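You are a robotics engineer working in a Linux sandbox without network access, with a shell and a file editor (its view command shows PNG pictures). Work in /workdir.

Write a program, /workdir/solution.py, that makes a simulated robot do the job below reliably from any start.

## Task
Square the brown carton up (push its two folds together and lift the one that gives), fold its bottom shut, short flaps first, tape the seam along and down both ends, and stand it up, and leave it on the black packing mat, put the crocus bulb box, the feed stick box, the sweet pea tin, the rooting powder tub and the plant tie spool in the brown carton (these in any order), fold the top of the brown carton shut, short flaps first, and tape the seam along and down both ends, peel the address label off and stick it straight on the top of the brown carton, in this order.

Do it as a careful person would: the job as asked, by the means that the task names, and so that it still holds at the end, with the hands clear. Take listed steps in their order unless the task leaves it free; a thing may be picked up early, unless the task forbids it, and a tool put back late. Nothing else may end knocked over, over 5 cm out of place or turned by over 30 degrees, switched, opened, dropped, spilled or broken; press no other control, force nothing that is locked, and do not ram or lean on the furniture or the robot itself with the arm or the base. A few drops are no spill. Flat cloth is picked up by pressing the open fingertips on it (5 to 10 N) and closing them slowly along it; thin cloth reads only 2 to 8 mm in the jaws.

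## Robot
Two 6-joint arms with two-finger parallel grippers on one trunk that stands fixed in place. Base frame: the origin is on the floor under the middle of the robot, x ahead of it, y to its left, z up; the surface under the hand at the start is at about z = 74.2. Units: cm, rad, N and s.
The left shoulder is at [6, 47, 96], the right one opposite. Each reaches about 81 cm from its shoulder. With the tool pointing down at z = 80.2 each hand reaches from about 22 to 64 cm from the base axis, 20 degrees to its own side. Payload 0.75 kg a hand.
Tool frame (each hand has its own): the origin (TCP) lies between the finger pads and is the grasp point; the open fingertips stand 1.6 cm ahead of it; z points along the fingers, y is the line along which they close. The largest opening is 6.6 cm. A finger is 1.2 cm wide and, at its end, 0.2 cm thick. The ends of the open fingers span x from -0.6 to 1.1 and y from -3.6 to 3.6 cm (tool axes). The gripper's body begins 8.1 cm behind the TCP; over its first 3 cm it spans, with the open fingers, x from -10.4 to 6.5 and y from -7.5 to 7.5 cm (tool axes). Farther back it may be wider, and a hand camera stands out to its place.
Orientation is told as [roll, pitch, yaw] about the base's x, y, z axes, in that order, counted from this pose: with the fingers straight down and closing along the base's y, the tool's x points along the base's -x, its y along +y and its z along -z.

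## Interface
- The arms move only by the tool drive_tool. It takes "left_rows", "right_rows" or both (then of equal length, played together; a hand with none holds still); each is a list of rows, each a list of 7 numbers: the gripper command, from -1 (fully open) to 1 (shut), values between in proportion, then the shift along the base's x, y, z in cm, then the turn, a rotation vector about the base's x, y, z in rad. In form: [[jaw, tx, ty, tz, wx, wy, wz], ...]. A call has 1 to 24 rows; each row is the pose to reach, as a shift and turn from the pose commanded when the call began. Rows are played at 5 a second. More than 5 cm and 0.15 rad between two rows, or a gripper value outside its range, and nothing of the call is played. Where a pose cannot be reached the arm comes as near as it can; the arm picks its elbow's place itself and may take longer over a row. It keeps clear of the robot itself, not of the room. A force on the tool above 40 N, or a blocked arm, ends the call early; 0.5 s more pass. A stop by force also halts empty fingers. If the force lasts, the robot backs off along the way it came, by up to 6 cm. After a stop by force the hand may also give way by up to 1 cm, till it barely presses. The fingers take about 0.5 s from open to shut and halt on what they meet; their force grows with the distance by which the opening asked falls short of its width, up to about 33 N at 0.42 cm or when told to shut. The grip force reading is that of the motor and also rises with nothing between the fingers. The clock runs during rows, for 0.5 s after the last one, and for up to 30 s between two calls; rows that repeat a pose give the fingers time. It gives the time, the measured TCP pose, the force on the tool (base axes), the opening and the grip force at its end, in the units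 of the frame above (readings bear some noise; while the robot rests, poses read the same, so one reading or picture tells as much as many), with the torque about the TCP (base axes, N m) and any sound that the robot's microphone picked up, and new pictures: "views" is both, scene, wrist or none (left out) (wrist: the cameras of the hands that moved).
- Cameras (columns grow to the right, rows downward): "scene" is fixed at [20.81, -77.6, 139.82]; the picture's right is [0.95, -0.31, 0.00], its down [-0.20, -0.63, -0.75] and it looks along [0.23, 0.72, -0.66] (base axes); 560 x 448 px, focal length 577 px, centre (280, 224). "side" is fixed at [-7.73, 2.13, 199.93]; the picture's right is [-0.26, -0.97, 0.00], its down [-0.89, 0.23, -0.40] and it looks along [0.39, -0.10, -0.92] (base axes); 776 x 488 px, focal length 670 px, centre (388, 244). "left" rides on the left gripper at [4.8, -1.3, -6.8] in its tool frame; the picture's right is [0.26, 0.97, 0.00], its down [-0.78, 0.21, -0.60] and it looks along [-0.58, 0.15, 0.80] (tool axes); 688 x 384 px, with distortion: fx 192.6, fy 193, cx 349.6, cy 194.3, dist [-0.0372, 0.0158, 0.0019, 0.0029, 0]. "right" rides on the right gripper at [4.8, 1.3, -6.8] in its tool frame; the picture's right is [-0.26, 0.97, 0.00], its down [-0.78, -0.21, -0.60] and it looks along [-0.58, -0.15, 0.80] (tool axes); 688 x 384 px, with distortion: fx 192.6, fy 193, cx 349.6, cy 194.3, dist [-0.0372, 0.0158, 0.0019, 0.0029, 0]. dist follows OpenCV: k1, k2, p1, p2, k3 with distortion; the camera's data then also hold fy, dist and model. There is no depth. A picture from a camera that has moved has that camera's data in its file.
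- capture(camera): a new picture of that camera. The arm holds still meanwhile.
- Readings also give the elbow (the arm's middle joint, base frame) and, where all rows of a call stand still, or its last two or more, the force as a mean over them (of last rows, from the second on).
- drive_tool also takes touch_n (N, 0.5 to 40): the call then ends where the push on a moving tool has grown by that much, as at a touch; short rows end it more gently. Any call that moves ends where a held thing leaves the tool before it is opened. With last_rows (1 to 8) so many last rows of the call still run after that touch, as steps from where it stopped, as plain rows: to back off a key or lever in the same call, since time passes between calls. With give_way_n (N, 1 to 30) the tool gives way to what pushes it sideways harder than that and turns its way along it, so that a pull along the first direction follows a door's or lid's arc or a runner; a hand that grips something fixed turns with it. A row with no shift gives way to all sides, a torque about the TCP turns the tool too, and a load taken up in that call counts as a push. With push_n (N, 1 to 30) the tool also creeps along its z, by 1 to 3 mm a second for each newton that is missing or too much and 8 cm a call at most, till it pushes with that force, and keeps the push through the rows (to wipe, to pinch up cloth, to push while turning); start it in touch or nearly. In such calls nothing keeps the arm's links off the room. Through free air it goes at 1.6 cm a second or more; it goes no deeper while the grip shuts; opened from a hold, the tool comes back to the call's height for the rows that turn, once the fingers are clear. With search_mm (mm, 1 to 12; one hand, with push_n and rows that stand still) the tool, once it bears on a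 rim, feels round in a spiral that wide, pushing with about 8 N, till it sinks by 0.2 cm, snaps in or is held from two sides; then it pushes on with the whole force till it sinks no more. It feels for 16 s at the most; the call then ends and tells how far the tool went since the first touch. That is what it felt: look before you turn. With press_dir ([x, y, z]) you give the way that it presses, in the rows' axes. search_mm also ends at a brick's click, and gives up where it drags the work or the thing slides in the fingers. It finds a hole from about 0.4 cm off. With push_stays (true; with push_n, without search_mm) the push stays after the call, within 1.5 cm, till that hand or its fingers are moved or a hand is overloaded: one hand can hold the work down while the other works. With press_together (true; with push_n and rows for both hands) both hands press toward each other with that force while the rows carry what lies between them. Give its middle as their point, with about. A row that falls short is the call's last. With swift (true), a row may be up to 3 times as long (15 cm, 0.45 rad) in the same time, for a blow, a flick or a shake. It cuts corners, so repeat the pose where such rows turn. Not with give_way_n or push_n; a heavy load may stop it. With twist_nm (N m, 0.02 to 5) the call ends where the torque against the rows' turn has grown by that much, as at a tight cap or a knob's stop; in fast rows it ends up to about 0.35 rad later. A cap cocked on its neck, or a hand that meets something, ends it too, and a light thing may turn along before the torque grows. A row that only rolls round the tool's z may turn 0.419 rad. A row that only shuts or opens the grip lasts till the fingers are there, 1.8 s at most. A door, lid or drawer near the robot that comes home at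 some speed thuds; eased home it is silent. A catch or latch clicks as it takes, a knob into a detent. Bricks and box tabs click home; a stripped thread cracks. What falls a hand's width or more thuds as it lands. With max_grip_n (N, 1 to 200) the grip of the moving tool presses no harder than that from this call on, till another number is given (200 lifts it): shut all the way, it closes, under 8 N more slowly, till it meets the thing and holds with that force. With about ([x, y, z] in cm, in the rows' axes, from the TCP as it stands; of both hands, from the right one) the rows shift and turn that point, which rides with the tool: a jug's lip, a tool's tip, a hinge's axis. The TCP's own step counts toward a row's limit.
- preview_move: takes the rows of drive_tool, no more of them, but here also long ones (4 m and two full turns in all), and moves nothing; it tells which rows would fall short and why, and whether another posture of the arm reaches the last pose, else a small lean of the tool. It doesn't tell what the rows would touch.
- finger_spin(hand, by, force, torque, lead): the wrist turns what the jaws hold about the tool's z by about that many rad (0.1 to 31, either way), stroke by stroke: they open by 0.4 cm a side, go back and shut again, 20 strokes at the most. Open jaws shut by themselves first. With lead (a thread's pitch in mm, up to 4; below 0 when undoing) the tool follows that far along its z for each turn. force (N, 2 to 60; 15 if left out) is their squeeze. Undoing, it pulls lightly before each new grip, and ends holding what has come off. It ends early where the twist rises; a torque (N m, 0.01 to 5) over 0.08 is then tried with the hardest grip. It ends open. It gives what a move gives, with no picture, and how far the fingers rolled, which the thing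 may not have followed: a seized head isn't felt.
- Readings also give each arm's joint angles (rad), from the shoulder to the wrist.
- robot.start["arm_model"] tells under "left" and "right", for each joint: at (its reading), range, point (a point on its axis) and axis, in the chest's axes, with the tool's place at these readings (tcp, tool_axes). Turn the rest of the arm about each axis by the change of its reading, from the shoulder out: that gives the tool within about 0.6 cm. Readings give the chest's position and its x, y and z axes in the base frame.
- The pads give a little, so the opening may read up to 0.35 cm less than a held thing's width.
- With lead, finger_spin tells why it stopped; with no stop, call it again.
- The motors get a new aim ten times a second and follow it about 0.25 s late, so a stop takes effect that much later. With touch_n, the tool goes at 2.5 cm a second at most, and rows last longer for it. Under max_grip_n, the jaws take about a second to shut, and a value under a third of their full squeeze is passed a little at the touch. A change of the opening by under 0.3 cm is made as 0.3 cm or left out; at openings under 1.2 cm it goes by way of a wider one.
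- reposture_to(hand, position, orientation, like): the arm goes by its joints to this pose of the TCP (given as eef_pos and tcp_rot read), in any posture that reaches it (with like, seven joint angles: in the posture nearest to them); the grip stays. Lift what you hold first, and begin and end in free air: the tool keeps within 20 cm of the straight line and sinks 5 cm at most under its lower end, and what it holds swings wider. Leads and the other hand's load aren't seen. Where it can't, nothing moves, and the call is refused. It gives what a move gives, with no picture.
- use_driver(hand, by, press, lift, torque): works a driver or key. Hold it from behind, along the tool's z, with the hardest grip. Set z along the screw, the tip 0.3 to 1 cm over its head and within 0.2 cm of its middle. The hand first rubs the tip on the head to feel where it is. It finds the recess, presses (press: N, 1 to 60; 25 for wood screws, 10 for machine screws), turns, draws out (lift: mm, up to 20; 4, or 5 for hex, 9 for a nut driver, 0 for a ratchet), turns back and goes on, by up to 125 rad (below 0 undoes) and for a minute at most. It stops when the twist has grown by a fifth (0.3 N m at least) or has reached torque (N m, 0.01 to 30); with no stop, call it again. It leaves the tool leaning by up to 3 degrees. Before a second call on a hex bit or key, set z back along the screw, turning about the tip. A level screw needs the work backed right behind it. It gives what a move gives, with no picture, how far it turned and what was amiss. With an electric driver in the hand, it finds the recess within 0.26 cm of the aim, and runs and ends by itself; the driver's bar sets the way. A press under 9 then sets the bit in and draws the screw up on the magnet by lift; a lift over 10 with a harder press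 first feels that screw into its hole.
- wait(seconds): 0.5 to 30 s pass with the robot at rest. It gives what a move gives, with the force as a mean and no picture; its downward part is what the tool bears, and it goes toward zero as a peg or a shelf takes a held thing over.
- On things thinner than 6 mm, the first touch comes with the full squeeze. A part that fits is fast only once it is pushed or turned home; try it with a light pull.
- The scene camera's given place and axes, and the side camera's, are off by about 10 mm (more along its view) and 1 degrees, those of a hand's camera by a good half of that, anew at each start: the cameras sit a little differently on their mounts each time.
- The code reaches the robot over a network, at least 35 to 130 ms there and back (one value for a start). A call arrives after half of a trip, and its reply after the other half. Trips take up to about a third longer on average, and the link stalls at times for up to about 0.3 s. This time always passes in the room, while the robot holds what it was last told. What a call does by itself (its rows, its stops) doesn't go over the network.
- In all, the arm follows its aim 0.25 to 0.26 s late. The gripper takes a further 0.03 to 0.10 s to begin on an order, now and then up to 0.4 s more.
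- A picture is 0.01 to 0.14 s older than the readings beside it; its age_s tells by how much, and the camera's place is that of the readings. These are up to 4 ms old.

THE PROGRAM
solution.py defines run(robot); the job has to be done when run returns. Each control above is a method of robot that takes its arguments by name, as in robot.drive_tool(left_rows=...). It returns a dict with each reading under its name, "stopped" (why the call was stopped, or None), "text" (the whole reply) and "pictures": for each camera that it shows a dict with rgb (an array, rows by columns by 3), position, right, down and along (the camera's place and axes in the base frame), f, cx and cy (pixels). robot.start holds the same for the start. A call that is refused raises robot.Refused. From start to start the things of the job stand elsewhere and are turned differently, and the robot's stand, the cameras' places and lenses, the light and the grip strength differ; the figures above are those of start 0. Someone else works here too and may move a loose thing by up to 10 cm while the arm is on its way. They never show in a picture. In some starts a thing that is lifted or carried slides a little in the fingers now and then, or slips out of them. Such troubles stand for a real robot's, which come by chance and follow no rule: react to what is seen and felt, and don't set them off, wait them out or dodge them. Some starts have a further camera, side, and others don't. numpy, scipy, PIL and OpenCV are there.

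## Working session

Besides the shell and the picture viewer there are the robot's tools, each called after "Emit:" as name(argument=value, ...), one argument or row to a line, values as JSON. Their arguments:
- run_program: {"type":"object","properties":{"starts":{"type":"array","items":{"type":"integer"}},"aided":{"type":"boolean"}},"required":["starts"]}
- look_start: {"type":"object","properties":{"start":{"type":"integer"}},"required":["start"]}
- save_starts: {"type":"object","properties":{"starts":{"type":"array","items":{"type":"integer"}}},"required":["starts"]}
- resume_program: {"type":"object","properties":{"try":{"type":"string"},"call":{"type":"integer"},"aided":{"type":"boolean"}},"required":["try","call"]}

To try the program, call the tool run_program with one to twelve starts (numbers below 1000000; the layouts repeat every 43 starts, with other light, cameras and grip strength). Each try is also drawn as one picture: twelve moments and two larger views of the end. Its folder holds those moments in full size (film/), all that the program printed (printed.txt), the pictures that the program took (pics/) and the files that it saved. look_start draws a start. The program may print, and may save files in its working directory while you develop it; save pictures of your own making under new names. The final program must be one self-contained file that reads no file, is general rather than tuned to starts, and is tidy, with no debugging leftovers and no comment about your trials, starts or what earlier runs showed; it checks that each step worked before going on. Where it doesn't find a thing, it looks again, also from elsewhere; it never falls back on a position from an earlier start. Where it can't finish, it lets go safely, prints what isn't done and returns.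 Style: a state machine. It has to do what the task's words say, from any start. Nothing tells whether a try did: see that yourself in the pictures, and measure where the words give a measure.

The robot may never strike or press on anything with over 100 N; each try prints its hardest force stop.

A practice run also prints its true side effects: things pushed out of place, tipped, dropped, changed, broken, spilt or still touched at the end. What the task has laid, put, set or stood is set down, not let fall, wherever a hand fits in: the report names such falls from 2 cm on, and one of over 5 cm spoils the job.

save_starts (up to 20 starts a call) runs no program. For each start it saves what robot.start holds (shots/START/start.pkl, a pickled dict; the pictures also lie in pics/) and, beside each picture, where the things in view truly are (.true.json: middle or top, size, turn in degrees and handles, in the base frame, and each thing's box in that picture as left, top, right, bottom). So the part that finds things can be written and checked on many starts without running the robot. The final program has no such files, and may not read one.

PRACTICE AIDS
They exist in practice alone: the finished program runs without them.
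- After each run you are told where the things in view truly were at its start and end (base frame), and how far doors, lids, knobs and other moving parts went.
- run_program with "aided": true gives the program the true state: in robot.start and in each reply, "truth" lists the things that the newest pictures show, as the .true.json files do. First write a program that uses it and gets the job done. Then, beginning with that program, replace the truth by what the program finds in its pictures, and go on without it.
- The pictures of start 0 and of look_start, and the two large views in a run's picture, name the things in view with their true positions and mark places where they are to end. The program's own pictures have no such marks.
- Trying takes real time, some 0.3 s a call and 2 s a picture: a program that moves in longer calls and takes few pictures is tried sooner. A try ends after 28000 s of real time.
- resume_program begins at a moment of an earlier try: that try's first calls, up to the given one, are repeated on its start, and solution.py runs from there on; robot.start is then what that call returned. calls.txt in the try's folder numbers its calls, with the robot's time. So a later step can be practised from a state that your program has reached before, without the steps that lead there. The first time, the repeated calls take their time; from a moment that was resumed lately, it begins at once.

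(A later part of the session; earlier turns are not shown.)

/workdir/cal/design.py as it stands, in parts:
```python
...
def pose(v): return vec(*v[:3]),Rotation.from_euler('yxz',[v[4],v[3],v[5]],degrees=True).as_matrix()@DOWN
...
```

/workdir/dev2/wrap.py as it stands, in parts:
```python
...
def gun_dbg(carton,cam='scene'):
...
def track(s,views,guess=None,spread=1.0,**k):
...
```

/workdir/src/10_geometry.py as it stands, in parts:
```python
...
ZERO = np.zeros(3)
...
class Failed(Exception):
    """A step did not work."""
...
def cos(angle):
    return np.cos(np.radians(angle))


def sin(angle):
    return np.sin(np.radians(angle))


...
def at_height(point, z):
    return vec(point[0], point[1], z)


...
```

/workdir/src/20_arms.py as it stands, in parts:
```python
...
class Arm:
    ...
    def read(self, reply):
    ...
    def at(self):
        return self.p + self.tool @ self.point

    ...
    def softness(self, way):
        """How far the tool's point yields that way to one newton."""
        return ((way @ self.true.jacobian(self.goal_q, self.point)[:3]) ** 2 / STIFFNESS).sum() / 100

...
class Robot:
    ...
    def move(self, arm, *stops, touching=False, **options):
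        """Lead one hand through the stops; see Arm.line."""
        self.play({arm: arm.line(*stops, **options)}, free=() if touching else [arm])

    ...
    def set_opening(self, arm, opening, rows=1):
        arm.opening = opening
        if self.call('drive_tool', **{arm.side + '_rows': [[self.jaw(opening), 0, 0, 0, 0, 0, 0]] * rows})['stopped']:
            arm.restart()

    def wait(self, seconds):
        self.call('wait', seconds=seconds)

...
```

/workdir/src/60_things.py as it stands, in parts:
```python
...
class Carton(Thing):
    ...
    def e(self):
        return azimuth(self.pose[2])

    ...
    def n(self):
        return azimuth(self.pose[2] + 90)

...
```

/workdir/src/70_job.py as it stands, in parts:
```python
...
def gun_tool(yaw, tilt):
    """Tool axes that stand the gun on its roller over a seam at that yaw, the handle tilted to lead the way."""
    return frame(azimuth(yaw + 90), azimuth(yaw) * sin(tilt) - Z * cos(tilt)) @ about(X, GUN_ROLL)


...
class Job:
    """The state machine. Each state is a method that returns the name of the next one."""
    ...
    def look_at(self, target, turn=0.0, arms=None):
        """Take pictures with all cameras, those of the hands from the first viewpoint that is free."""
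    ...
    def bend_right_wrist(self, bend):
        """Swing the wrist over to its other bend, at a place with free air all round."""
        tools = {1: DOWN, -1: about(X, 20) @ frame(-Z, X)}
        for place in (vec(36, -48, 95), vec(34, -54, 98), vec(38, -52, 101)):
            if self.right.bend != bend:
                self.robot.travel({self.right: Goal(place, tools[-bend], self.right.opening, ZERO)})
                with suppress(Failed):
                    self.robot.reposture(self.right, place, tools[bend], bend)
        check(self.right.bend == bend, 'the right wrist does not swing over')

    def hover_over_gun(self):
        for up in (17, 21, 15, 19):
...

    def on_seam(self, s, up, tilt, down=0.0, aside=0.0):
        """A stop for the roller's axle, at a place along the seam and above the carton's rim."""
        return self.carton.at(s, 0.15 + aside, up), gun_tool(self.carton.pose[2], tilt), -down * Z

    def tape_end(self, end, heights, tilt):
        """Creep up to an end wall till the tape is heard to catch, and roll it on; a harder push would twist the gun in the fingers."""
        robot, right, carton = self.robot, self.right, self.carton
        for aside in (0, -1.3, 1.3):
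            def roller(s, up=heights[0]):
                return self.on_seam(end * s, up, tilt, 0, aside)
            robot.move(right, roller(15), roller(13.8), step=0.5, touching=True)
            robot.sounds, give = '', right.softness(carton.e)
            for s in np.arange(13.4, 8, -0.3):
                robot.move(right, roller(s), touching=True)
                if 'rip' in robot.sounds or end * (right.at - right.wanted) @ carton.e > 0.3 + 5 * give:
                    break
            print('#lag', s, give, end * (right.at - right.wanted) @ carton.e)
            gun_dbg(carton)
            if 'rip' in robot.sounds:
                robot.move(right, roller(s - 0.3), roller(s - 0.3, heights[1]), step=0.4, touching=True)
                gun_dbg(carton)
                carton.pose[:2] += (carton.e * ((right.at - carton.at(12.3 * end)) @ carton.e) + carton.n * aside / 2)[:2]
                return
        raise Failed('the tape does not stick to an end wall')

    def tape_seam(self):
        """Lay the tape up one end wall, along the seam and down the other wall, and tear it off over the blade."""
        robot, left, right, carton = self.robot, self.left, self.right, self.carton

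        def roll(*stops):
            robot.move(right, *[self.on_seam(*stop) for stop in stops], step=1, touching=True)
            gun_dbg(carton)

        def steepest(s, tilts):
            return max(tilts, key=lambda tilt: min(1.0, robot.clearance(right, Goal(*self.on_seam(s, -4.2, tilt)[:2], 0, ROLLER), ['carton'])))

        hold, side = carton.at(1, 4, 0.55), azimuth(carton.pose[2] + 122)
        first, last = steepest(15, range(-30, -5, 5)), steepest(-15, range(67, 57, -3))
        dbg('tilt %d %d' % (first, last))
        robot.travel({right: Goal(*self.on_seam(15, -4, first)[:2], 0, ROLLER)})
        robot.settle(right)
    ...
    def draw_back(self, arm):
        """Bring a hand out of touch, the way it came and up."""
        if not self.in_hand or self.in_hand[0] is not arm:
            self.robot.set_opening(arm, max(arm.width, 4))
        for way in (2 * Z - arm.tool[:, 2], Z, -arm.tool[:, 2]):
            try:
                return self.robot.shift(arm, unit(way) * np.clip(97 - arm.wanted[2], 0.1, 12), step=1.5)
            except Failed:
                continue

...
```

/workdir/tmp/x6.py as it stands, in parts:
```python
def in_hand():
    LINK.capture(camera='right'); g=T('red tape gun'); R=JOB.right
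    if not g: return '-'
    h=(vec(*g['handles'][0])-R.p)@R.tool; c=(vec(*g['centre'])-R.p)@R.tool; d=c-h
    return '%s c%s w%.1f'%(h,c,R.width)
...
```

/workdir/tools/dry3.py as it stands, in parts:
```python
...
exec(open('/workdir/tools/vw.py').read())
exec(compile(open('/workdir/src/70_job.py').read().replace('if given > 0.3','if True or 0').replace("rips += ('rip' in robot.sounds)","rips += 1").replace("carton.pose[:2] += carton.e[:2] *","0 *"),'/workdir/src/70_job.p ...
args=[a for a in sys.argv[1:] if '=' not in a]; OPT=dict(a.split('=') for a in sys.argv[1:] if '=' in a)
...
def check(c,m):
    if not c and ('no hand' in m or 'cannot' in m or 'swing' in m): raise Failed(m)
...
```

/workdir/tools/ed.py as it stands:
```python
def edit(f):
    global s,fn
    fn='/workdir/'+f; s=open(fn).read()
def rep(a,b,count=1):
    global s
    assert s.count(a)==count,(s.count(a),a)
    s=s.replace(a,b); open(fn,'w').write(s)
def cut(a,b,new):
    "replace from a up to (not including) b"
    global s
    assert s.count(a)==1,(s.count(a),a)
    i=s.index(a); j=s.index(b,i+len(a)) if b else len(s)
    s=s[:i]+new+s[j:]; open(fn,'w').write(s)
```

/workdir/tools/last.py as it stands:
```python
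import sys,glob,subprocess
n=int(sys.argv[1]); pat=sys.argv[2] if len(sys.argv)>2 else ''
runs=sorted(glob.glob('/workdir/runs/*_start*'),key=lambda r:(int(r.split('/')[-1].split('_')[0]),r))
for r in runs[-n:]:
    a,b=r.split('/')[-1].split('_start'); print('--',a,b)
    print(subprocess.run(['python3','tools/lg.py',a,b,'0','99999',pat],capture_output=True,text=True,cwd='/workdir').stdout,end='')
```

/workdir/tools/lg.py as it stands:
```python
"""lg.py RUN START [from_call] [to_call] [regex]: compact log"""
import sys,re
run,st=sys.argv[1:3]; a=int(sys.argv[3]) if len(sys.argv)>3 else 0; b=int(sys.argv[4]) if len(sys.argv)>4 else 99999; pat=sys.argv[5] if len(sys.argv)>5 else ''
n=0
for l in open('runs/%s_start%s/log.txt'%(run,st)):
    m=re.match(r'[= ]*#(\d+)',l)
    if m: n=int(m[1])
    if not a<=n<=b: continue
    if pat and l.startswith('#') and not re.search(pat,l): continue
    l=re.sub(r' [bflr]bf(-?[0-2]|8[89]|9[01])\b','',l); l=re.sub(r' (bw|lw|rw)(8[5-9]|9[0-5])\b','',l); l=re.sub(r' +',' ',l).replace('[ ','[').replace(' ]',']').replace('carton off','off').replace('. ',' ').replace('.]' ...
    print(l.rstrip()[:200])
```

```bash
cd /workdir; for d in runs/144_*; do echo -n "${d##*start}: "; grep "see carton" $d/log.txt | sed -E 's/^#([0-9]+) see carton \[([^]]*)\].*off \[([^]]*)\].*/\1|\2|\3/' | awk -F'|' '{n=split($2,a," "); split($3,b," "); printf "%s%s,%s ", (a[8]==90&&a[5]==90)?"*":"", b[2],b[3]}'; echo; done | cut -c1-260; grep -n "def track" -B32 -A40 src/50_vision.py | sed -n 1,110p
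```

```text
119: , , -0.4,0.7 -0.5,0.8 -0.5,0.4 *-0.6,-0.8 -0.3,0.8 -0.5,0.3 *-0.7,1.9 *-0.3,1.2 0.5,-0. 0.5,-0.3 -0.4,-0.1 -0.4,-0. -0.4,0. -0.4,0.1 -0.4,0.8 -0.4,0.8 -0.4,0.8 -0.4,0.6 -0.4,0.4 *-0.4,0.5 *-0.4,0.4 *0.2,-0.3 
43: , , -0.6,-0.1 -0.6,-0.3 -0.6,-0.1 *-0.5,1. *-0.5,-0.3 -0.1,-0.6 -0.,-0.7 -0.6,-0.6 -0.5,-0.7 -0.6,-0.7 -0.5,-0.3 -0.6,-0.6 -0.6,-0.6 -0.6,-0.7 -0.6,-1.1 -0.5,-0.7 *-0.6,0. -0.6,-0.5 *-0.5,0.3 *-0.6,0.4 *-0.3,-0.9 
44: , , -0.,0.7 -0.1,0.7 -0.1,0.4 *-0.,3.4 -0.1,1.1 -0.1,1.1 *-0.1,2.5 -0.1,1.1 0.1,1.2 0.1,0.3 0.,1. -0.,1.4 0.1,0.5 -0.,1. 0.2,2.5 0.,0.6 -0.1,2.8 0.1,0.6 
46: , , , 0.4,0.2 0.3,0.1 0.3,0.1 *-0.1,0.8 0.4,0.3 0.4,0.1 *0.2,0.3 *0.4,0.8 0.3,0.5 0.3,0.3 0.4,0.8 0.4,0.9 0.4,0.9 0.4,0.7 0.4,0.8 0.4,0.9 0.4,0.8 0.4,0.3 0.4,0.2 *0.3,1. *0.5,0.8 *0.5,-0.5 
48: , , 0.,0.1 -0.,0.5 -0.,0.1 *-0.2,0.3 -0.,-0.1 -0.1,-0. *-0.2,1.9 -0.1,0.8 -0.1,1.2 *-0.,1. 0.,0.2 *0.,1.7 -0.,0.9 *-0.1,1.6 -0.1,1.5 -0.1,2.1 
50: , , 0.2,0. 0.1,0.2 0.1,0.4 *-0.2,0.1 0.1,0.9 0.3,2.1 0.3,0.7 0.3,1.4 0.2,1.9 0.2,0.3 0.2,0.6 0.2,1.6 0.3,0.9 0.3,1.9 0.3,0.2 0.3,1.1 0.2,2.4 
52: , , 0.4,0.4 0.5,0.9 0.5,1.6 *0.1,4.1 0.4,0.9 0.5,0.3 *0.4,2.2 0.5,0.6 0.4,0.5 *0.4,1.7 0.5,1. *0.4,2. 0.5,0.5 *0.4,2. 0.5,1.2 *0.4,1.7 *0.5,1.3 0.,0.5 -0.,0.5 0.5,0.7 0.4,0.8 0.4,0.8 0.5,1. 0.4,0.9 0.5,0.8 0.5,0.8 0.5,0.7 0.5,0.3 *0.4,1. 0.5,0.9 *0.5,1.6 0
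53: , , 0.1,0.5 0.1,0.3 0.1,0. *-0.6,-0.6 -0.1,0. 0.1,0.2 *-0.1,1. *0.1,-0.3 -0.,0. -0.1,-0.5 0.1,-0.7 0.1,-0.8 0.1,-0.8 0.1,-0.1 0.1,-0.1 0.1,-0.2 0.1,-0.2 0.1,-0.1 0.1,-0.1 0.1,-0.6 *-0.,0.5 *0.,0.9 *-0.,-0.5 
54: , , -0.4,-0.2 -0.3,0.3 -0.3,-0.4 *-0.7,0.6 -0.3,0.5 -0.3,-0.4 *-0.5,0.7 *-0.2,-0.5 -0.1,-0.8 0.,-0.4 -0.3,-0.4 -0.3,-0.1 -0.3,-0.1 -0.2,0.6 -0.2,0.1 -0.2,0. -0.2,0. -0.2,-0.1 -0.2,0.6 *-0.1,-0.3 -0.2,0.4 *-0.2,0.8 -0.3,0.4 -0.2,0.8 -0.1,0.5 -0.2,0.5 -0.1,1
56: , , 0.4,1.5 0.4,1.4 0.5,1.8 *0.2,2.5 0.3,1.4 0.4,1.6 *0.3,2.7 0.5,1.2 *0.4,2.2 0.4,0.7 *0.4,2.1 0.4,2. 0.5,1.8 0.4,1.7 0.4,1.2 
58: , , -0.4,0.2 -0.3,0.3 -0.4,0.4 *-0.7,0.4 -0.4,0. -0.3,0.2 *-0.4,0.2 *-0.2,0.3 0.2,-0.7 0.1,-1.1 -0.3,0. -0.3,0. -0.3,0.4 -0.3,0.3 -0.3,-0.1 -0.3,-0.2 -0.3,0.1 -0.2,0.3 -0.3,-0.1 *-0.4,0.2 *-0.3,-0.1 *-0.1,-0.4 
90: , , 0.2,0.1 0.2,0.3 0.3,0.4 *0.1,-0.7 0.1,0.5 0.2,-0.2 *0.1,-0.9 0.1,0. 0.1,0.1 *0.2,0.1 *0.2,0.1 -0.2,0.5 0.,0.3 0.2,0.2 0.2,0.3 0.3,0.2 0.3,-0.4 0.2,0.6 0.2,0.6 0.2,0.5 0.3,-0. 0.2,0.1 *0.1,0.4 *0.2,0.3 *0.,0. 
```

```bash
cd /workdir; sed -n 60,172p src/50_vision.py; sed -n 125,199p src/60_things.py
```

```text
        rays = view.own_rays(np.stack(np.meshgrid(*map(np.arange, view.size[::-1])), -1))
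        world = rays @ view.axes.T
        before_wall = world[..., 0] * (view.place[2] - TABLE_Z) < -world[..., 2] * (BACK_WALL - view.place[0])
        hidden = np.zeros(view.size, np.uint8)
        for corners in ignore:
            view.cover(hidden, corners)
        weight = rays[..., 2] ** 3 / view.matrix[0, 0] ** 2 * (view.open & before_wall & (hidden == 0))
        self.sums = [np.pad(np.cumsum(image, 1), ((0, 0), (1, 1))) for image in (weight * evidence(view, palette), weight)]

    def __call__(self, faces, rows_wanted, layers=1):
        """faces: candidates x faces x 4 corners x 3. Gives the evidence and, if asked, the area in view."""
        height, width = self.view.size
        corners = self.view.homogeneous(faces)
        top, bottom = 0, height
        if corners[..., 2].min() > 0.5:
            v = corners[..., 1] / corners[..., 2]
            top, bottom = int(np.clip(v.min(), 0, height)), int(np.clip(v.max() + 1, 0, height))
        stride = max(1, (bottom - top) // rows_wanted)
        rows = np.arange(top + stride // 2, bottom, stride)
        lines = np.cross(corners, np.roll(corners, -1, 2))
        lines *= np.sign((lines[:, :, :1] * corners[:, :, 2:3]).sum(-1, keepdims=True))
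        a, b, c = np.moveaxis(lines, (3, 2), (0, 1))[:, :, :, None]
        a = np.where(np.abs(a) < 1e-6, 1e-6, a)
        cuts = np.float32(-b / a) * np.float32(rows)[:, None] + np.float32(0.5 - c / a)
        starts = np.where(a > 0, cuts, 0).max(0).clip(0, width)
        ends = np.sort(np.where(a < 0, cuts, width).min(0).clip(starts, width))
        starts = np.sort(starts)
        starts[..., 1:] = np.maximum(starts[..., 1:], ends[..., :-1])
        limits = np.stack([ends, starts])
        index = limits.astype(int)
        share, index = limits - index, index + rows[:, None] * (width + 2)
        scale = stride * ((faces.mean((1, 2)) - self.view.place) ** 2).sum(1)
        totals = [(sums.take(index) * (1 - share) + sums.take(index + 1) * share).sum((2, 3)) for sums in self.sums[:layers]]
        return np.array([(total[0] - total[1]) * scale for total in totals])


BACK_WALL = 82.0


def fit(views, palettes, shapes, guess, spread, ignore=(), rounds=16):
    """Fit a model's outlines to the views by the cross-entropy method.

    shapes(candidates) gives the faces of each part of the model; palettes has the parts' colours.
    Returns the best candidate, by how much each part then stands out (0 to 1), and its area in view.
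    """
    parts = [[Silhouettes(view, palette, ignore) for view in views] for palette in palettes]
    guess, spread, rng = vec(*guess), vec(*spread), np.random.default_rng(0)
    count = 16 + 8 * len(guess)
    weights = np.log(count // 4 + 0.5) - np.log(np.arange(count // 4) + 1)
    weights /= weights.sum()
    mean, scatter = np.zeros(len(guess)), np.eye(len(guess))
    for turn in range(rounds):
        noise = rng.normal(size=(count * (3 if turn == 0 else 1) // 2, len(guess))) @ np.linalg.cholesky(scatter).T
        tries = mean + np.vstack([noise, -noise])
        scores = sum(judge(faces, 30 + 8 * turn)[0] for judges, faces in zip(parts, shapes(guess + tries * spread))
                     for judge in judges) - 0.15 * (tries ** 2).sum(1)
        steps = tries[np.argsort(-scores)[:len(weights)]] - mean
        mean, scatter = mean + weights @ steps, 0.3 * scatter + 0.7 * (steps.T * weights) @ steps
    best = guess + mean * spread
    contrasts, areas = [], []
    for judges, faces in zip(parts, shapes(best[None])):
        grown = np.concatenate([faces + 1.2 * azimuth(angle) for angle in range(0, 360, 60)], 1)
        inner, outer = (sum(judge(outline, 200, 2)[:, 0] for judge in judges) for outline in (faces, grown))
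        contrasts.append((inner[0] / (inner[1] + 1) - (outer[0] - inner[0]) / (outer[1] - inner[1] + 1)) / 2)
        areas.append(inner[1])
    return best, np.array(contrasts), np.array(areas)


def likely_places(views, palettes, heights, size, box, taken, count):
    """The free places in box (x0, x1, y0, y1) round which, seen from above, most of the colours show."""
    xs, ys = np.arange(box[0], box[1], 0.5), np.arange(box[2], box[3], 0.5)
    score = 0
    for palette, z in zip(palettes, heights):
        grid = np.stack(np.meshgrid(xs, ys, [z], indexing='ij'), -1).reshape(-1, 3)
        total, seen = np.zeros(len(grid)), np.full(len(grid), 0.5)
        for view in views:
            values, visible = view.sample(evidence(view, {max(palette, key=palette.get): 1}), grid)
            total[visible] += values + 1
            seen[visible] += 1
        for solid in taken:
            total[solid.distance(grid * [1, 1, 0] + (TABLE_Z + 0.6) * Z) < 0.5] = 0
        score = score + np.log(cv2.GaussianBlur((total / seen).reshape(len(xs), -1), (0, 0), size / 1.5) + 0.02)
    places = []
    for _ in range(count):
        i, j = np.unravel_index(score.argmax(), score.shape)
        places.append(vec(xs[i], ys[j]))
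        score[np.hypot(xs[:, None] - xs[i], ys - ys[j]) < size] = -np.inf
    return places


def block(x, y, z):
    """The six faces of a box with the given ranges."""
    ring = ((0, 0), (0, 1), (1, 1), (1, 0))
    return np.array([[(x[k], y[i], z[j]) for i, j in ring] for k in (0, 1)]
                    + [[(x[i], y[k], z[j]) for i, j in ring] for k in (0, 1)]
                    + [[(x[i], y[j], z[k]) for i, j in ring] for k in (0, 1)], float)


def drum(radius, z, sides=8):
    """Faces that cover an upright cylinder with the range z."""
    rim = np.array([azimuth(360 * k / sides) for k in range(sides)]) * radius * (1 + 1.6 / sides ** 2)
    half = sides // 2
    return np.array([rim[[k, k + 1, -k - 2, -k - 1]] + height * Z for k in range(half - 1) for height in z]
                    + [rim[[k, k + half, k + half, k]] + np.outer(np.repeat(z, 2), Z) for k in range(half)])


def posed(faces, poses):
    """Faces (one set, or one for each pose) turned and shifted by poses (x, y, yaw, ...)."""
    x, y, yaw = (poses[:, k, None, None] for k in range(3))
    u, v, w = np.moveaxis(faces, -1, 0)
    return np.stack([x + cos(yaw) * u - sin(yaw) * v, y + sin(yaw) * u + cos(yaw) * v, w + 0 * x], -1)



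    slack = (3, 6)

    def __init__(self, pose):
        super().__init__('carton', (25, 30, 16), [(CARD, None)], least=0.55)
        self.pose = pose

    def shapes(self, poses):
        rise = 15.35 * (np.outer(sin(poses[:, 3]), Z) - np.outer(cos(poses[:, 3]), Y))
        ring = np.stack([0 * rise + 11.2 * Y, 0 * rise - 11.2 * Y, rise - 11.2 * Y, rise + 11.2 * Y], 1) + (MAT_Z + 0.2) * Z
        ahead = np.roll(ring, 1, 1)
        return [posed(np.stack([ring - 12.55 * X, ring + 12.55 * X, ahead + 12.55 * X, ahead - 12.55 * X], 2), poses)]

    @property
    def back_wall(self):
        return vec(*self.pose[:2], MAT_Z + 0.2) + self.axes @ (15.35 * vec(0, -cos(self.pose[3]), sin(self.pose[3])))

    def solid(self):
        return Solid(at_height((self.back_wall[:2] + self.pose[:2]) / 2, 82), (25, 23 + 15 * abs(cos(self.pose[3])), 16), self.axes)


HALF_LENGTH, HALF_WIDTH, FLAP = 11.35, 7.85, 7.5
UPRIGHT_RIM, UPTURNED_RIM = 84.6, 91.8


class Carton(Thing):
    """The carton as it stands. Its pose also has its skew and how far its four upper flaps lean in.

    Its own axes are e along the seam, n across it, and z; the flaps are those at +e, -e, +n and -n.
    """

    def __init__(self, rim, pose):
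        super().__init__('carton', (2 * HALF_LENGTH, 2 * HALF_WIDTH, rim - TABLE_Z), [(CARD, None)], least=0.5)
        self.rim, self.pose, self.flaps_seen = rim, vec(*pose), None

    def take(self, pose):
        """Outlines tell the flaps' angles only roughly, so these are kept apart."""
        self.pose[:4], self.flaps_seen = pose[:4], pose[4:]

    @property
    def e(self):
        return azimuth(self.pose[2])

    @property
    def n(self):
        return azimuth(self.pose[2] + 90)

    @property
    def flaps(self):
        return self.pose[4:]

    @property
    def slack(self):
        return (3, 3, *np.where(self.flaps == 90, 0, 10))

    def at(self, s=0.0, n=0.0, up=0.0):
        """A point told from the middle of the rim."""
        return vec(*self.pose[:2], self.rim + up) + s * self.e + n * self.n

    def shapes(self, poses):
        body = block((-HALF_LENGTH, HALF_LENGTH), (-HALF_WIDTH, HALF_WIDTH), (MAT_Z + 0.1, self.rim))
        faces = list(np.repeat(body[:4 if self.rim == UPTURNED_RIM else 5, None], len(poses), 1))
        for angle, out, far, half, up in zip(poses[:, 4:].T, (X, -X, Y, -Y), (11.25, 11.25, 7.75, 7.75),
                                             (7.15, 7.15, 10.65, 10.65), (0, 0, 0.35, 0.35)):
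            ends = out * far + (self.rim + up) * Z + np.outer([1, -1, -1, 1], np.cross(Z, out)) * half
            faces.append(ends + (np.outer(cos(angle), Z) - np.outer(sin(angle), out))[:, None] * vec(0, 0, FLAP, FLAP)[:, None])
        faces = np.stack(faces, 1)
        faces[..., 0] += faces[..., 1] * sin(poses[:, 3, None, None])
        return [posed(faces, poses)]

    def solid(self):
        flaps = [Solid(face.mean(0), (norm(face[1] - face[0]), 1.5, FLAP), frame(face[2] - face[1], face[1] - face[0]))
                 for face in self.shapes(self.pose[None])[0][0, -4:]]
        return Solids([super().solid()] + flaps)
```

```bash
cd /workdir; cat > tmp/e.py <<'EOF'
exec(open('tools/ed.py').read()); edit('src/70_job.py')
cut('    def on_seam(self', '    def tape_seam(self', '''    def on_seam(self, s, up, tilt, down=0.0, aside=0.0):
        """A stop for the roller's axle, at a place along the seam and above the carton's rim."""
        return self.carton.at(s, 0.45 + aside, up), gun_tool(self.carton.pose[2], tilt), -down * Z

    def feel_end(self, end, up, tilt):
        """Creep up to an end wall till the roller is held back. Gives where along the seam it first touched."""
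        robot, right, lags = self.robot, self.right, []
        robot.move(right, *[self.on_seam(end * s, up, tilt) for s in (15, 14.2)], step=0.5, touching=True)
        for s in np.arange(13.9, 10, -0.3):
            robot.move(right, self.on_seam(end * s, up, tilt), touching=True)
            lags.append(end * (right.at - right.wanted) @ self.carton.e)
            if lags[-1] > np.median(lags) + 0.45:
                print('#lags', s, np.round(np.array(lags) * 10).astype(int))
                return s + lags[-1] - np.median(lags)
        raise Failed('the roller finds no end wall')

    def tape_end(self, end, heights, tilt):
        """Press the tape on an end wall till it is heard to catch, and roll it on: briefly, for the push twists the gun in the fingers."""
        robot, right, carton = self.robot, self.right, self.carton
        wall = self.feel_end(end, heights[0], tilt)
        carton.pose[:2] += end * (wall - 12.4) * carton.e[:2]

        def heard(aside, *stops):
            robot.sounds, give = '', right.softness(carton.e)
            robot.move(right, *[self.on_seam(end * (12.4 - give * force), heights[0] + share * (heights[1] - heights[0]), tilt, 0, aside)
                                for share, force in stops], touching=True)
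            gun_dbg(carton)
            robot.wait(0.5)
            return 'rip' in robot.sounds

        for force, aside in product((4.3, 5.3), (0, -1.3, 1.3)):
            if heard(aside, (0, -1.5), (0, 0), (0, 2), (0, force), (0, force), (0, force), (0, 0)):
                break
            heard(aside, (0, -1.5))
        else:
            raise Failed('the tape does not catch on an end wall')
        check(any(heard(aside, (0, 0), (0, 2), *[(share, force + more + share) for share in np.linspace(0, 1, 6)], (1, 0))
                  for more in (0, 1, 2)), 'the tape does not stick to an end wall')
        carton.pose[:2] += aside / 2 * carton.n[:2]

''')
rep('''        if not self.in_hand or self.in_hand[0] is not arm:
            self.robot.set_opening(arm, max(arm.width, 4))
''','''        with suppress(Failed):
            self.robot.move(arm, (None, None, ZERO), touching=True)
        if arm.width > 0.2 and not (self.in_hand and self.in_hand[0] is arm):
            self.robot.set_opening(arm, max(arm.width, 4))
''')
EOF
python3 tmp/e.py; cat > tmp/x5.py <<'EOF'
_tg=Job.take_gun
def take_gun(self):
    c=self.carton; p=c.pose.copy(); t=at_height(c.centre,c.rim-4)
    v0=self.look_at(t,0,[self.right]); c.track(v0); c.pose=p.copy()
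    v1=self.look_at(t,-60,[self.right]); c.track(v1); c.pose=p.copy()
    c.track(v0+v1[:2]); print('#see',len(v0),list(self.eyes.mounts))
    _tg(self)
Job.take_gun=take_gun
EOF
./mk -r 144 seal FIRST=x_seal tmp/look.py tmp/x5.py; grep -n "def viewpoint" -A4 src/70_job.py
```

```text
144_start119 130; 144_start43 185; 144_start44 110; 144_start46 197; 144_start48 157; 144_start50 173; 144_start52 109; 144_start53 129; 144_start54 108; 144_start56 113; 144_start58 124; 144_start90 161; 68:    def viewpoint(self, arm, target, turn=0.0, distance=35.0):
69-        """A goal from which the hand's camera sees the target from that arm's side."""
70-        sight = -unit(azimuth(-SIGN[arm.side] * (105 + turn)) + Z)
71-        return Goal(target - distance * sight, frame(sight, -X) @ about(Y, 15), point=self.eyes.mounts[arm.side][0])
72-
```

```bash
cd /workdir; cat > tmp/e.py <<'EOF'
exec(open('tools/ed.py').read()); edit('src/70_job.py')
rep("            robot.wait(0.5)\n            return 'rip'","            return 'rip'")
rep("(0, force), (0, 0)):\n                break\n            heard(aside, (0, -1.5))\n","(0, force), (0, -1.5)):\n                break\n")
EOF
python3 tmp/e.py; ./mk -r 144 seal FIRST=x_seal tmp/look.py tmp/x5.py
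```

```text
144_start119 130; 144_start43 185; 144_start44 110; 144_start46 197; 144_start48 157; 144_start50 173; 144_start52 109; 144_start53 129; 144_start54 108; 144_start56 113; 144_start58 124; 144_start90 161; 
```

Emit:
resume_program(
  try="144_start54",
  call=108,
  aided=true,
)

```text
start 54: the program ran to its end; ended at 290 s after 60 calls; force stops 0; side effects: sw gun is still touched; picture: runs/163_start54/film.png
truly, at the start (base frame, cm): brown carton middle [33.7, -2.2, 74.4], turned -74.0 degrees; black packing mat top [38.5, -7.0, 74.2], turned 90.0 degrees; crocus bulb box middle [32.8, 30.0, 76.0], turned 114.0 degrees; brown carton inside top [29.4, -3.4, 82.0], turned -74.0 degrees; feed stick box middle [41.5, 19.4, 75.2], turned 166.0 degrees; sweet pea tin middle [56.0, 31.2, 75.1], turned 73.0 degrees; rooting powder tub middle [57.5, 20.6, 76.0], turned -120.0 degrees; plant tie spool middle [56.3, 9.5, 76.0], turned 111.0 degrees; address label middle [64.1, -21.3, 81.5], turned -87.0 degrees; hanging planter middle [57.0, 41.0, 121.1], turned 90.0 degrees; brown carton back wall middle [37.7, -16.6, 75.3], turned to 178.0 degrees (shut 90.0, open 0.0); brown carton back bottom flap middle [29.1, -19.0, 75.3], turned to 0.0 degrees (shut 90.0, open 0.0); brown carton front bottom flap middle [25.1, -4.6, 74.4], turned to 0.0 degrees (shut 90.0, open 0.0); brown carton left wall middle [32.7, 1.2, 75.0], turned to 2.0 degrees (shut 90.0, open 0.0); brown carton back top flap middle [46.3, -14.2, 75.3], turned to 0.0 degrees (shut 90.0, open 0.0); brown carton left bottom flap middle [24.5, -1.1, 75.0], turned to 0.0 degrees (shut 90.0, open 0.0)
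truly, at the end (base frame, cm): brown carton middle [42.3, -6.3, 86.8], turned 138.0 degrees; crocus bulb box middle [32.8, 30.0, 76.0], turned 114.0 degrees; brown carton inside top [37.1, -12.0, 91.3], turned 138.0 degrees; feed stick box middle [41.5, 19.4, 75.2], turned 166.0 degrees; sweet pea tin middle [56.0, 31.2, 75.1], turned 73.0 degrees; rooting powder tub middle [57.5, 20.6, 76.0], turned -120.0 degrees; plant tie spool middle [56.3, 9.5, 76.0], turned 111.0 degrees; address label middle [64.1, -21.3, 81.5], turned -87.0 degrees; red tape gun middle [59.3, -31.2, 112.5], turned 80.0 degrees; brown carton right wall middle [28.6, -4.2, 86.8], turned to 87.4 degrees (shut 90.0, open 0.0); brown carton right bottom flap middle [31.3, -6.9, 91.2], turned to 95.1 degrees (shut 90.0, open 0.0); brown carton right top flap middle [28.6, -4.2, 78.4], turned to 0.0 degrees (shut 90.0, open 0.0); brown carton front bottom flap middle [40.2, -8.6, 94.2], turned to 53.3 degrees (shut 90.0, open 0.0); brown carton back bottom flap middle [33.5, -14.9, 94.2], turned to 53.3 degrees (shut 90.0, open 0.0); brown carton back wall middle [31.5, -17.2, 86.8], turned to 92.6 degrees (shut 90.0, open 0.0); brown carton left bottom flap middle [42.4, -16.6, 91.3], turned to 93.7 degrees (shut 90.0, open 0.0)
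truly, parts that move: brown carton back wall turns from 90 (shut) to 0 (open) degrees: 178 at the start, 92.5 to 178 on the way, 92.6 at the end; brown carton back bottom flap turns from 90 (shut) to 0 (open) degrees: 0 at the start, -0.9 to 90.5 on the way, 53.3 at the end; brown carton front bottom flap turns from 90 (shut) to 0 (open) degrees: 0 at the start, 0 to 90.4 on the way, 53.3 at the end; brown carton left wall turns from 90 (shut) to 0 (open) degrees: 2 at the start, 2 to 87.5 on the way, 87.4 at the end; brown carton back top flap turns from 90 (shut) to 0 (open) degrees: 0 at the start, 0 to 0 on the way, 0 at the end; brown carton left bottom flap turns from 90 (shut) to 0 (open) degrees: 0 at the start, 0 to 93.7 on the way, 93.7 at the end; brown carton right bottom flap turns from 90 (shut) to 0 (open) degrees: 95.2 at the start, 95.1 to 95.2 on the way, 95.1 at the end; brown carton right wall turns from 90 (shut) to 0 (open) degrees: 87.4 at the start, 87.4 to 87.5 on the way, 87.4 at the end
12:38:19 FAILED the tape does not stick to an end wall
 end #168 t290 real 69
```

Emit:
resume_program(
  try="144_start52",
  call=109,
  aided=true,
)

```text
start 52: the program ran to its end; ended at 311 s after 66 calls; force stops 0; side effects: sw gun is still touched; picture: runs/164_start52/film.png
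truly, at the start (base frame, cm): brown carton middle [43.5, 0.5, 74.4], turned -90.0 degrees; black packing mat top [43.5, -7.0, 74.2], turned 90.0 degrees; crocus bulb box middle [34.0, 24.7, 76.0], turned 116.0 degrees; brown carton inside top [39.0, 0.5, 82.0], turned -90.0 degrees; feed stick box middle [46.3, 31.3, 75.2], turned -90.0 degrees; sweet pea tin middle [55.9, 26.1, 75.1], turned -70.0 degrees; rooting powder tub middle [63.9, 21.2, 76.0], turned -90.0 degrees; plant tie spool middle [64.1, 12.9, 76.0], turned -165.0 degrees; address label middle [66.5, -17.0, 81.5], turned -90.0 degrees; hanging planter middle [62.0, 41.0, 121.1], turned 90.0 degrees; brown carton back bottom flap middle [34.6, -14.5, 75.3], turned to 0.0 degrees (shut 90.0, open 0.0); brown carton back wall middle [43.5, -14.5, 75.3], turned to 178.0 degrees (shut 90.0, open 0.0); brown carton front bottom flap middle [34.6, 0.5, 74.4], turned to 0.0 degrees (shut 90.0, open 0.0); brown carton left bottom flap middle [35.0, 4.0, 75.0], turned to 0.0 degrees (shut 90.0, open 0.0); brown carton left wall middle [43.5, 4.0, 75.0], turned to 2.0 degrees (shut 90.0, open 0.0); brown carton back top flap middle [52.4, -14.5, 75.3], turned to 0.0 degrees (shut 90.0, open 0.0)
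truly, at the end (base frame, cm): brown carton middle [44.3, -5.9, 86.8], turned 138.0 degrees; black packing mat top [43.5, -7.0, 74.2], turned 90.0 degrees; crocus bulb box middle [34.0, 24.7, 76.0], turned 116.0 degrees; brown carton inside top [39.1, -11.6, 91.3], turned 138.0 degrees; feed stick box middle [46.3, 31.3, 75.2], turned -90.0 degrees; sweet pea tin middle [55.9, 26.1, 75.1], turned -70.0 degrees; rooting powder tub middle [63.9, 21.2, 76.0], turned -90.0 degrees; plant tie spool middle [64.1, 12.9, 76.0], turned -165.0 degrees; address label middle [66.5, -17.0, 81.5], turned -90.0 degrees; red tape gun middle [60.8, -32.1, 111.3], turned 112.0 degrees; brown carton right wall middle [30.7, -4.0, 86.8], turned to 88.3 degrees (shut 90.0, open 0.0); brown carton right bottom flap middle [33.5, -6.6, 91.3], turned to 94.0 degrees (shut 90.0, open 0.0); brown carton front bottom flap middle [42.2, -8.2, 94.2], turned to 53.5 degrees (shut 90.0, open 0.0); brown carton back bottom flap middle [35.7, -14.8, 94.2], turned to 53.4 degrees (shut 90.0, open 0.0); brown carton right top flap middle [30.7, -4.0, 78.4], turned to 0.0 degrees (shut 90.0, open 0.0); brown carton back wall middle [33.7, -17.0, 86.8], turned to 91.7 degrees (shut 90.0, open 0.0)
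truly, parts that move: brown carton back bottom flap turns from 90 (shut) to 0 (open) degrees: 0 at the start, -1.4 to 90.6 on the way, 53.4 at the end; brown carton back wall turns from 90 (shut) to 0 (open) degrees: 178 at the start, 91.7 to 178 on the way, 91.7 at the end; brown carton front bottom flap turns from 90 (shut) to 0 (open) degrees: 0 at the start, 0 to 90.7 on the way, 53.5 at the end; brown carton left bottom flap turns from 90 (shut) to 0 (open) degrees: 0 at the start, 0 to 99.1 on the way, 96.1 at the end; brown carton left wall turns from 90 (shut) to 0 (open) degrees: 2 at the start, 2 to 88.3 on the way, 88.3 at the end; brown carton back top flap turns from 90 (shut) to 0 (open) degrees: 0 at the start, 0 to 0 on the way, 0 at the end; brown carton right bottom flap turns from 90 (shut) to 0 (open) degrees: 96.7 at the start, 94 to 96.7 on the way, 94 at the end; brown carton right wall turns from 90 (shut) to 0 (open) degrees: 87.4 at the start, 87.4 to 88.3 on the way, 88.3 at the end
12:39:49 FAILED the tape does not stick along the seam
 end #175 t311 real 83
```

Emit:
resume_program(
  try="144_start56",
  call=113,
  aided=true,
)

```text
start 56: the program ran to its end; ended at 347 s after 76 calls; force stops 0; side effects: sw gun is still touched; picture: runs/165_start56/film.png
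truly, at the start (base frame, cm): brown carton middle [40.4, -4.4, 74.4], turned -74.0 degrees; black packing mat top [43.5, -2.0, 74.2], turned 90.0 degrees; crocus bulb box middle [31.6, 24.7, 76.1], turned -94.0 degrees; brown carton inside top [36.2, -5.6, 82.0], turned -74.0 degrees; feed stick box middle [51.0, 30.7, 75.2], turned -121.0 degrees; sweet pea tin middle [34.2, 40.8, 75.1], turned 73.0 degrees; rooting powder tub middle [61.8, 25.8, 76.0], turned -72.0 degrees; plant tie spool middle [62.0, 15.4, 76.0], turned -32.0 degrees; address label middle [69.8, -16.1, 81.5], turned -82.0 degrees; hanging planter middle [62.0, 46.0, 121.1], turned 90.0 degrees; brown carton left bottom flap middle [31.3, -3.3, 75.0], turned to 0.0 degrees (shut 90.0, open 0.0); brown carton left wall middle [39.5, -1.0, 75.0], turned to 2.0 degrees (shut 90.0, open 0.0); brown carton front bottom flap middle [31.9, -6.8, 74.4], turned to 0.0 degrees (shut 90.0, open 0.0); brown carton left top flap middle [47.7, 1.3, 75.0], turned to 0.0 degrees (shut 90.0, open 0.0); brown carton front top flap middle [49.0, -2.0, 74.4], turned to 0.0 degrees (shut 90.0, open 0.0); brown carton back bottom flap middle [36.0, -21.2, 75.3], turned to 0.0 degrees (shut 90.0, open 0.0)
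truly, at the end (base frame, cm): brown carton middle [45.0, -5.5, 86.8], turned 137.0 degrees; black packing mat top [43.5, -2.0, 74.2], turned 90.0 degrees; crocus bulb box middle [31.6, 24.7, 76.1], turned -94.0 degrees; brown carton inside top [39.7, -11.1, 91.3], turned 137.0 degrees; feed stick box middle [51.0, 30.7, 75.2], turned -121.0 degrees; sweet pea tin middle [34.2, 40.8, 75.1], turned 73.0 degrees; rooting powder tub middle [61.8, 25.8, 76.0], turned -72.0 degrees; plant tie spool middle [62.0, 15.4, 76.0], turned -32.0 degrees; address label middle [69.8, -16.1, 81.5], turned -82.0 degrees; red tape gun middle [59.6, -31.6, 111.4], turned 149.0 degrees; brown carton right wall middle [31.3, -3.2, 86.8], turned to 87.7 degrees (shut 90.0, open 0.0); brown carton right bottom flap middle [34.0, -5.9, 91.2], turned to 95.3 degrees (shut 90.0, open 0.0); brown carton right top flap middle [31.4, -3.2, 78.4], turned to 0.0 degrees (shut 90.0, open 0.0); brown carton front bottom flap middle [42.4, -8.2, 91.9], turned to 90.5 degrees (shut 90.0, open 0.0); brown carton back bottom flap middle [36.7, -13.5, 91.9], turned to 90.2 degrees (shut 90.0, open 0.0); brown carton back wall middle [34.1, -16.3, 86.8], turned to 92.3 degrees (shut 90.0, open 0.0)
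truly, parts that move: brown carton left bottom flap turns from 90 (shut) to 0 (open) degrees: 0 at the start, 0 to 160.9 on the way, 96 at the end; brown carton left wall turns from 90 (shut) to 0 (open) degrees: 2 at the start, 2 to 134.7 on the way, 87.7 at the end; brown carton front bottom flap turns from 90 (shut) to 0 (open) degrees: 0 at the start, 0 to 90.5 on the way, 90.5 at the end; brown carton left top flap turns from 90 (shut) to 0 (open) degrees: 0 at the start, 0 to 0 on the way, 0 at the end; brown carton front top flap turns from 90 (shut) to 0 (open) degrees: 0 at the start, 0 to 2.5 on the way, 2.5 at the end; brown carton back bottom flap turns from 90 (shut) to 0 (open) degrees: 0 at the start, -2.5 to 90.5 on the way, 90.2 at the end; brown carton back wall turns from 90 (shut) to 0 (open) degrees: 178 at the start, 45.3 to 178 on the way, 92.3 at the end; brown carton back top flap turns from 90 (shut) to 0 (open) degrees: 0 at the start, -1.3 to 2.1 on the way, 1.3 at the end
12:42:49 end #189 t346 real 92
```

```bash
cd /workdir; python3 tools/last.py 3 'rel|lag|heard|see c' | sed 's/_\[.*//'
```

```text
-- 163 54
== #108 t198 r0 x_seal
 #111 MOVED brown carton by [-0.7 -0.6 0 1 0] in seal>fold_long_flaps
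#120 see carton [37.3 -11.5 -41.8 2 90 90 151.9 90] q1.5 moved 0.3 off [0.2 -1.1 -0.2]
#124 see carton [37.2 -11.5 -42.5 1.2 90 90 90 90] q1.6 moved 0.1 off [0.3 -1 0.5]
#128 see carton [37.1 -11.4 -42.5 0.8 90 90 90 90] q1.7 moved 0.2 off [0.4 -1 0.5]
#128 see carton [37.1 -11.4 -42.5 1 90 90 90 90] q1.7 moved 0.2 off [0.4 -1 0.5]
#lags 11.799999999999995 [-2 -1 0 0 0 1 4 6]
 #152 heard rip
#153 [13.5 0.5 -2.8] rel [13.7 1.7 -3.6 -27.3 -3.3] F [-4 -4 -2] w2.20 off [0.4 -0.8 0.5]
#155 [12.6 0.3 0.5] rel [12.8 2.1 -0.4 -27 -5.4] F [-5 -5 -3] w2.20 off [0.4 -0.8 0.5]
#157 [12.6 0.4 0.8] rel [12.8 3.2 -0.3 -26.9 -8] F [-4 -5 -3] w2.17 off [0.4 -0.8 0.5]
#159 [12.6 0.4 0.7] rel [12.6 3.6 -0.7 -27.3 -9.3] F [-5 -5 -3] w2.17 off [0.4 -0.8 0.5]
FAILED the tape does not stick to an end wall
 #165 heard snap
end #168 t290 real 69
-- 164 52
== #109 t194 r0 x_seal
#121 see carton [39.2 -12.1 -43.9 -0.3 90 90 132.9 90] q1.5 moved 0.4 off [-0.2 0.3 1.9]
#125 see carton [39 -11.9 -44 -2.3 90 90 90 90] q1.6 moved 0.2 off [0 0.3 2]
#129 see carton [38.9 -12 -44 -3.6 90 90 90 90] q1.7 moved 0.2 off [0 0.4 2]
#129 see carton [38.8 -11.6 -44.5 -1.3 90 90 90 90] q1.6 moved 0.6 off [0.4 0.3 2.5]
#lags 12.099999999999996 [0 0 0 0 1 4 7]
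 #152 heard rip
#153 [13.2 0.4 -2.5] rel [13.5 0.8 -3.2 -28.4 -4.4] F [-5 -5 -4] w2.17 off [-0.1 0.4 2.5]
 #154 heard rip
#155 [12.4 0.5 1] rel [13 1.3 -0.1 -27.2 -5.7] F [-5 -5 -3] w2.19 off [-0.1 0.4 2.5]
#158 [3.5 0.4 2] rel [3.5 1.2 1.4 -5 -5.1] F [3 5 6] w2.17 off [-0.1 0.4 2.5]
 #161 heard snap
#162 [-9 0.6 2] rel [-8.1 1.9 1.5 25.5 -5.7] F [3 -3 5] w2.17 off [-0.1 0.4 2.5]
#166 [-14.9 0.4 -0.6] rel [-13.9 1.2 -0.8 67.6 -4.2] F [6 -5 -2] w2.17 off [-0.1 0.6 2.5]
FAILED the tape does not stick along the seam
end #175 t311 real 83
-- 165 56
== #113 t208 r0 x_seal
#125 see carton [39.5 -11.4 -45.4 -2.2 90 90 146.4 90] q1.6 moved 0.4 off [-0.1 0.3 2.4]
#129 see carton [39.5 -11.4 -45.5 -3.3 90 90 90 90] q1.5 moved 0.1 off [0 0.3 2.5]
#133 see carton [39.7 -11.7 -44.6 -7.3 90 90 90 90] q1.5 moved 0.4 off [-0.5 0.4 1.6]
#133 see carton [39.1 -11 -45.7 -0.9 90 90 90 90] q1.6 moved 0.6 off [0.5 0.3 2.7]
#lags 12.099999999999996 [2 1 1 1 1 4 7]
 #157 heard rip
#158 [13.4 0.5 -2.6] rel [13.3 -0.9 -3.3 -29.3 0.2] F [-5 -6 -3] w2.07 off [0.2 0.4 2.7]
 #159 heard rip
#160 [12.6 0.6 1] rel [12.7 -0.5 0.2 -28.7 -0.2] F [-5 -6 -5] w2.09 off [0.2 0.4 2.7]
 #161 heard rrip
 #162 heard rip
#163 [3.6 0.4 2] rel [3.3 -0.6 1.4 -5 0.8] F [3 4 6] w2.07 off [0.2 0.4 2.7]
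 #166 heard rrrip
#167 [-9.1 0.6 2] rel [-8.8 0.2 1.4 24.7 0] F [4 -3 5] w2.07 off [0.2 0.4 2.7]
 #170 heard rip
#171 [-15 0.5 -0.6] rel [-14.7 -0.1 -0.9 66.3 0.2] F [5 -4 -2] w2.07 off [0.2 0.6 2.7]
#lags 12.699999999999998 [-2 -3 -1 2 5]
 #178 heard rip
#179 [-12.9 0.4 -0.6] rel [-13.9 -0.8 -1.2 65.8 1.9] F [6 -4 -2] w2.07 off [1.1 0.6 2.7]
 #180 heard rip
#181 [-12.4 0.4 -3.8] rel [-13.3 -0.8 -4.6 65.2 1.9] F [6 -4 -1] w2.07 off [1.1 0.6 2.7]
 #182 heard snap
end #189 t346 real 92
```

```bash
cd /workdir; cat > tmp/g2.py <<'EOF'
import glob,sys,numpy as np
from scipy.spatial.transform import Rotation as Ro
from scipy.optimize import least_squares
np.set_printoptions(suppress=True,precision=1,linewidth=200)
def solve(g,p,tool):
    F=np.diag([1,-1,-1.])
    h=np.array(g['handles'][0]); c=np.array(g['centre'])
    def res(v):
        A=tool@Ro.from_rotvec(v).as_matrix(); G=A@F
        d=A@np.array([-9.35,1.68,-0.07])-(h-c)
        t=np.degrees(np.arccos(G[2,2]))-g['tilt']
        return np.r_[d/0.05,t/0.3,v/0.3]
    v=least_squares(res,np.zeros(3)).x; A=tool@Ro.from_rotvec(v).as_matrix()
    roller=c+A@np.array([14.15,5.05,0]); grip=roller-A@np.array([18.6,3.36,0])
    return np.degrees(v),(grip-p)@tool,roller
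if __name__=='__main__':
  for r in sorted(glob.glob('runs/1[5-9]*/gun.txt')):
    if int(r[5:8])<int(sys.argv[1]): continue
    o=[]
    for l in open(r):
        n,g,t,p,tool,pose,rim=eval(l)
        v,grip,roller=solve(g,np.array(p),np.array(tool)); rel=''
        if t:
            a=np.radians(t['yaw']); nn=np.array([-np.sin(a),np.cos(a),0]); cc=np.array(t['centre'])-7.67*nn*(1 if rim<90 else -1); rel='%.1f'%((roller-cc)@nn*np.sign(nn[0]))
        o.append('%s z%.1f n%s'%(np.round(v).astype(int),grip[2],rel))
    print(r[5:-8],' '.join(o[:3]+o[-2:]))
EOF
python3 tmp/g2.py 154
```

```text
154_start44 [-6 -1 -1] z-1.0 n0.4 [-6 -1 -1] z-0.9 n0.4 [-6 -1 -1] z-0.9 n0.5 [-8  0 -2] z-0.9 n1.7 [-8 -1 -2] z-0.9 n1.8
155_start44 [-8 -3 -2] z-1.0 n1.2 [-9 -3 -1] z-1.0 n0.9 [-9 -3 -1] z-1.0 n0.9 [-7 -4 -1] z-1.0 n1.2 [-6 -4 -2] z-1.0 n1.5
156_start44 [-9  1 -1] z-1.0 n-0.9 [-9  0 -1] z-1.0 n-0.5 [-6  0 -1] z-1.0 n-0.1 [-6  1  1] z-0.9 n0.3 [-6  1  1] z-0.9 n0.2
157_start54 [-9 -3 -1] z-1.2 n1.6 [-7 -4 -2] z-1.2 n1.9 [-6 -5 -2] z-1.2 n2.2 [-6 -6 -2] z-1.2 n2.4 [-8 -5 -3] z-1.2 n2.0
159_start54 [ -3   0 -10] z-0.1 n1.2 [-1 -1 -2] z-0.1 n0.5 [-1 -2 -3] z-0.1 n0.8 [ 0 -2 -1] z-0.1 n2.2 [ 0 -2  0] z-0.1 n1.6
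160_start48 [-7  1 -1] z-0.8 n-1.3 [-5  0 -2] z-0.7 n-0.8 [-2  0  1] z-0.7 n-0.1 [-1  1  2] z-0.6 n-0.3 [-1  2  2] z-0.6 n-0.5
161_start52 [-8  1  0] z-0.4 n-1.6 [-9  1 -2] z-0.4 n-1.5 [4 0 0] z-0.4 n0.3 [-6  1  0] z-0.9 n-1.1 [-5  1  1] z-0.9 n-1.2
162_start54 [-8 -2  0] z-1.1 n2.6 [-2 -2  0] z-1.0 n2.4 [ 7 -2  0] z-0.9 n2.7 [2 1 0] z-1.0 n-3.4 [7 1 1] z-0.9 n-3.5
163_start54 [-7 -2 -2] z-0.8 n1.3 [-4 -5 -2] z-0.9 n2.2 [-3 -8 -2] z-0.8 n3.4 [-3 -8 -2] z-0.8 n3.4 [ -3 -10  -2] z-0.9 n3.8
164_start52 [-4 -4 -1] z-0.2 n0.9 [-6 -5 -2] z-0.3 n1.1 [ 9 -7  1] z-0.3 n3.0 [-2 -6 -1] z-0.7 n2.2 [-1 -5 -1] z-0.8 n1.6
165_start56 [-10   2   0] z-0.3 n-1.6 [-9  1 -1] z-0.3 n-1.1 [-3  1  0] z-0.4 n-0.4 [-6  2  1] z-1.0 n-0.9 [-5  2  2] z-1.0 n-0.9
```

```bash
cd /workdir; ls runs/158_start48/pics | grep "right.png" | tr '\n' ' '; python3 - <<'EOF'
import cv2,glob,numpy as np
fs=sorted(glob.glob('runs/158_start48/pics/*_right.png'))
import json
c=[f for f in fs]
print(len(c))
EOF
grep -c . runs/158_start48/calls.txt; awk '$1>157 && $4=="capture"{printf "%s ",$1}' runs/158_start48/calls.txt
```

```text
193_right.png 202_right.png 204_right.png 213_right.png 220_right.png 222_right.png 224_right.png 226_right.png 228_right.png 237_right.png 245_right.png 247_right.png 256_right.png 263_right.png 265_right.png 267_right.png 269_right.png 271_right.png 280_right.png 289_right.png 291_right.png 299_right.png 307_right.png 309_right.png 311_right.png 313_right.png 315_right.png 324_right.png 332_right.png 334_right.png 343_right.png 350_right.png 352_right.png 354_right.png 356_right.png 358_right.png 36
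322
162 170 172 180 186 188 190 192 194 202 209 211 219 226 228 230 232 234 242 250 252 260 267 269 271 273 275 283 291 293 301 308 310 312 314 316 
```

```bash
cd /workdir; python3 - <<'EOF'
import cv2,glob,numpy as np
ims=[cv2.imread('runs/158_start48/pics/%d_right.png'%k) for k in (204,228,291,334)]
cv2.imwrite('tmp/a.png',np.vstack([np.hstack(ims[:2]),np.hstack(ims[2:])]))
EOF
```

```text
(no output)
```

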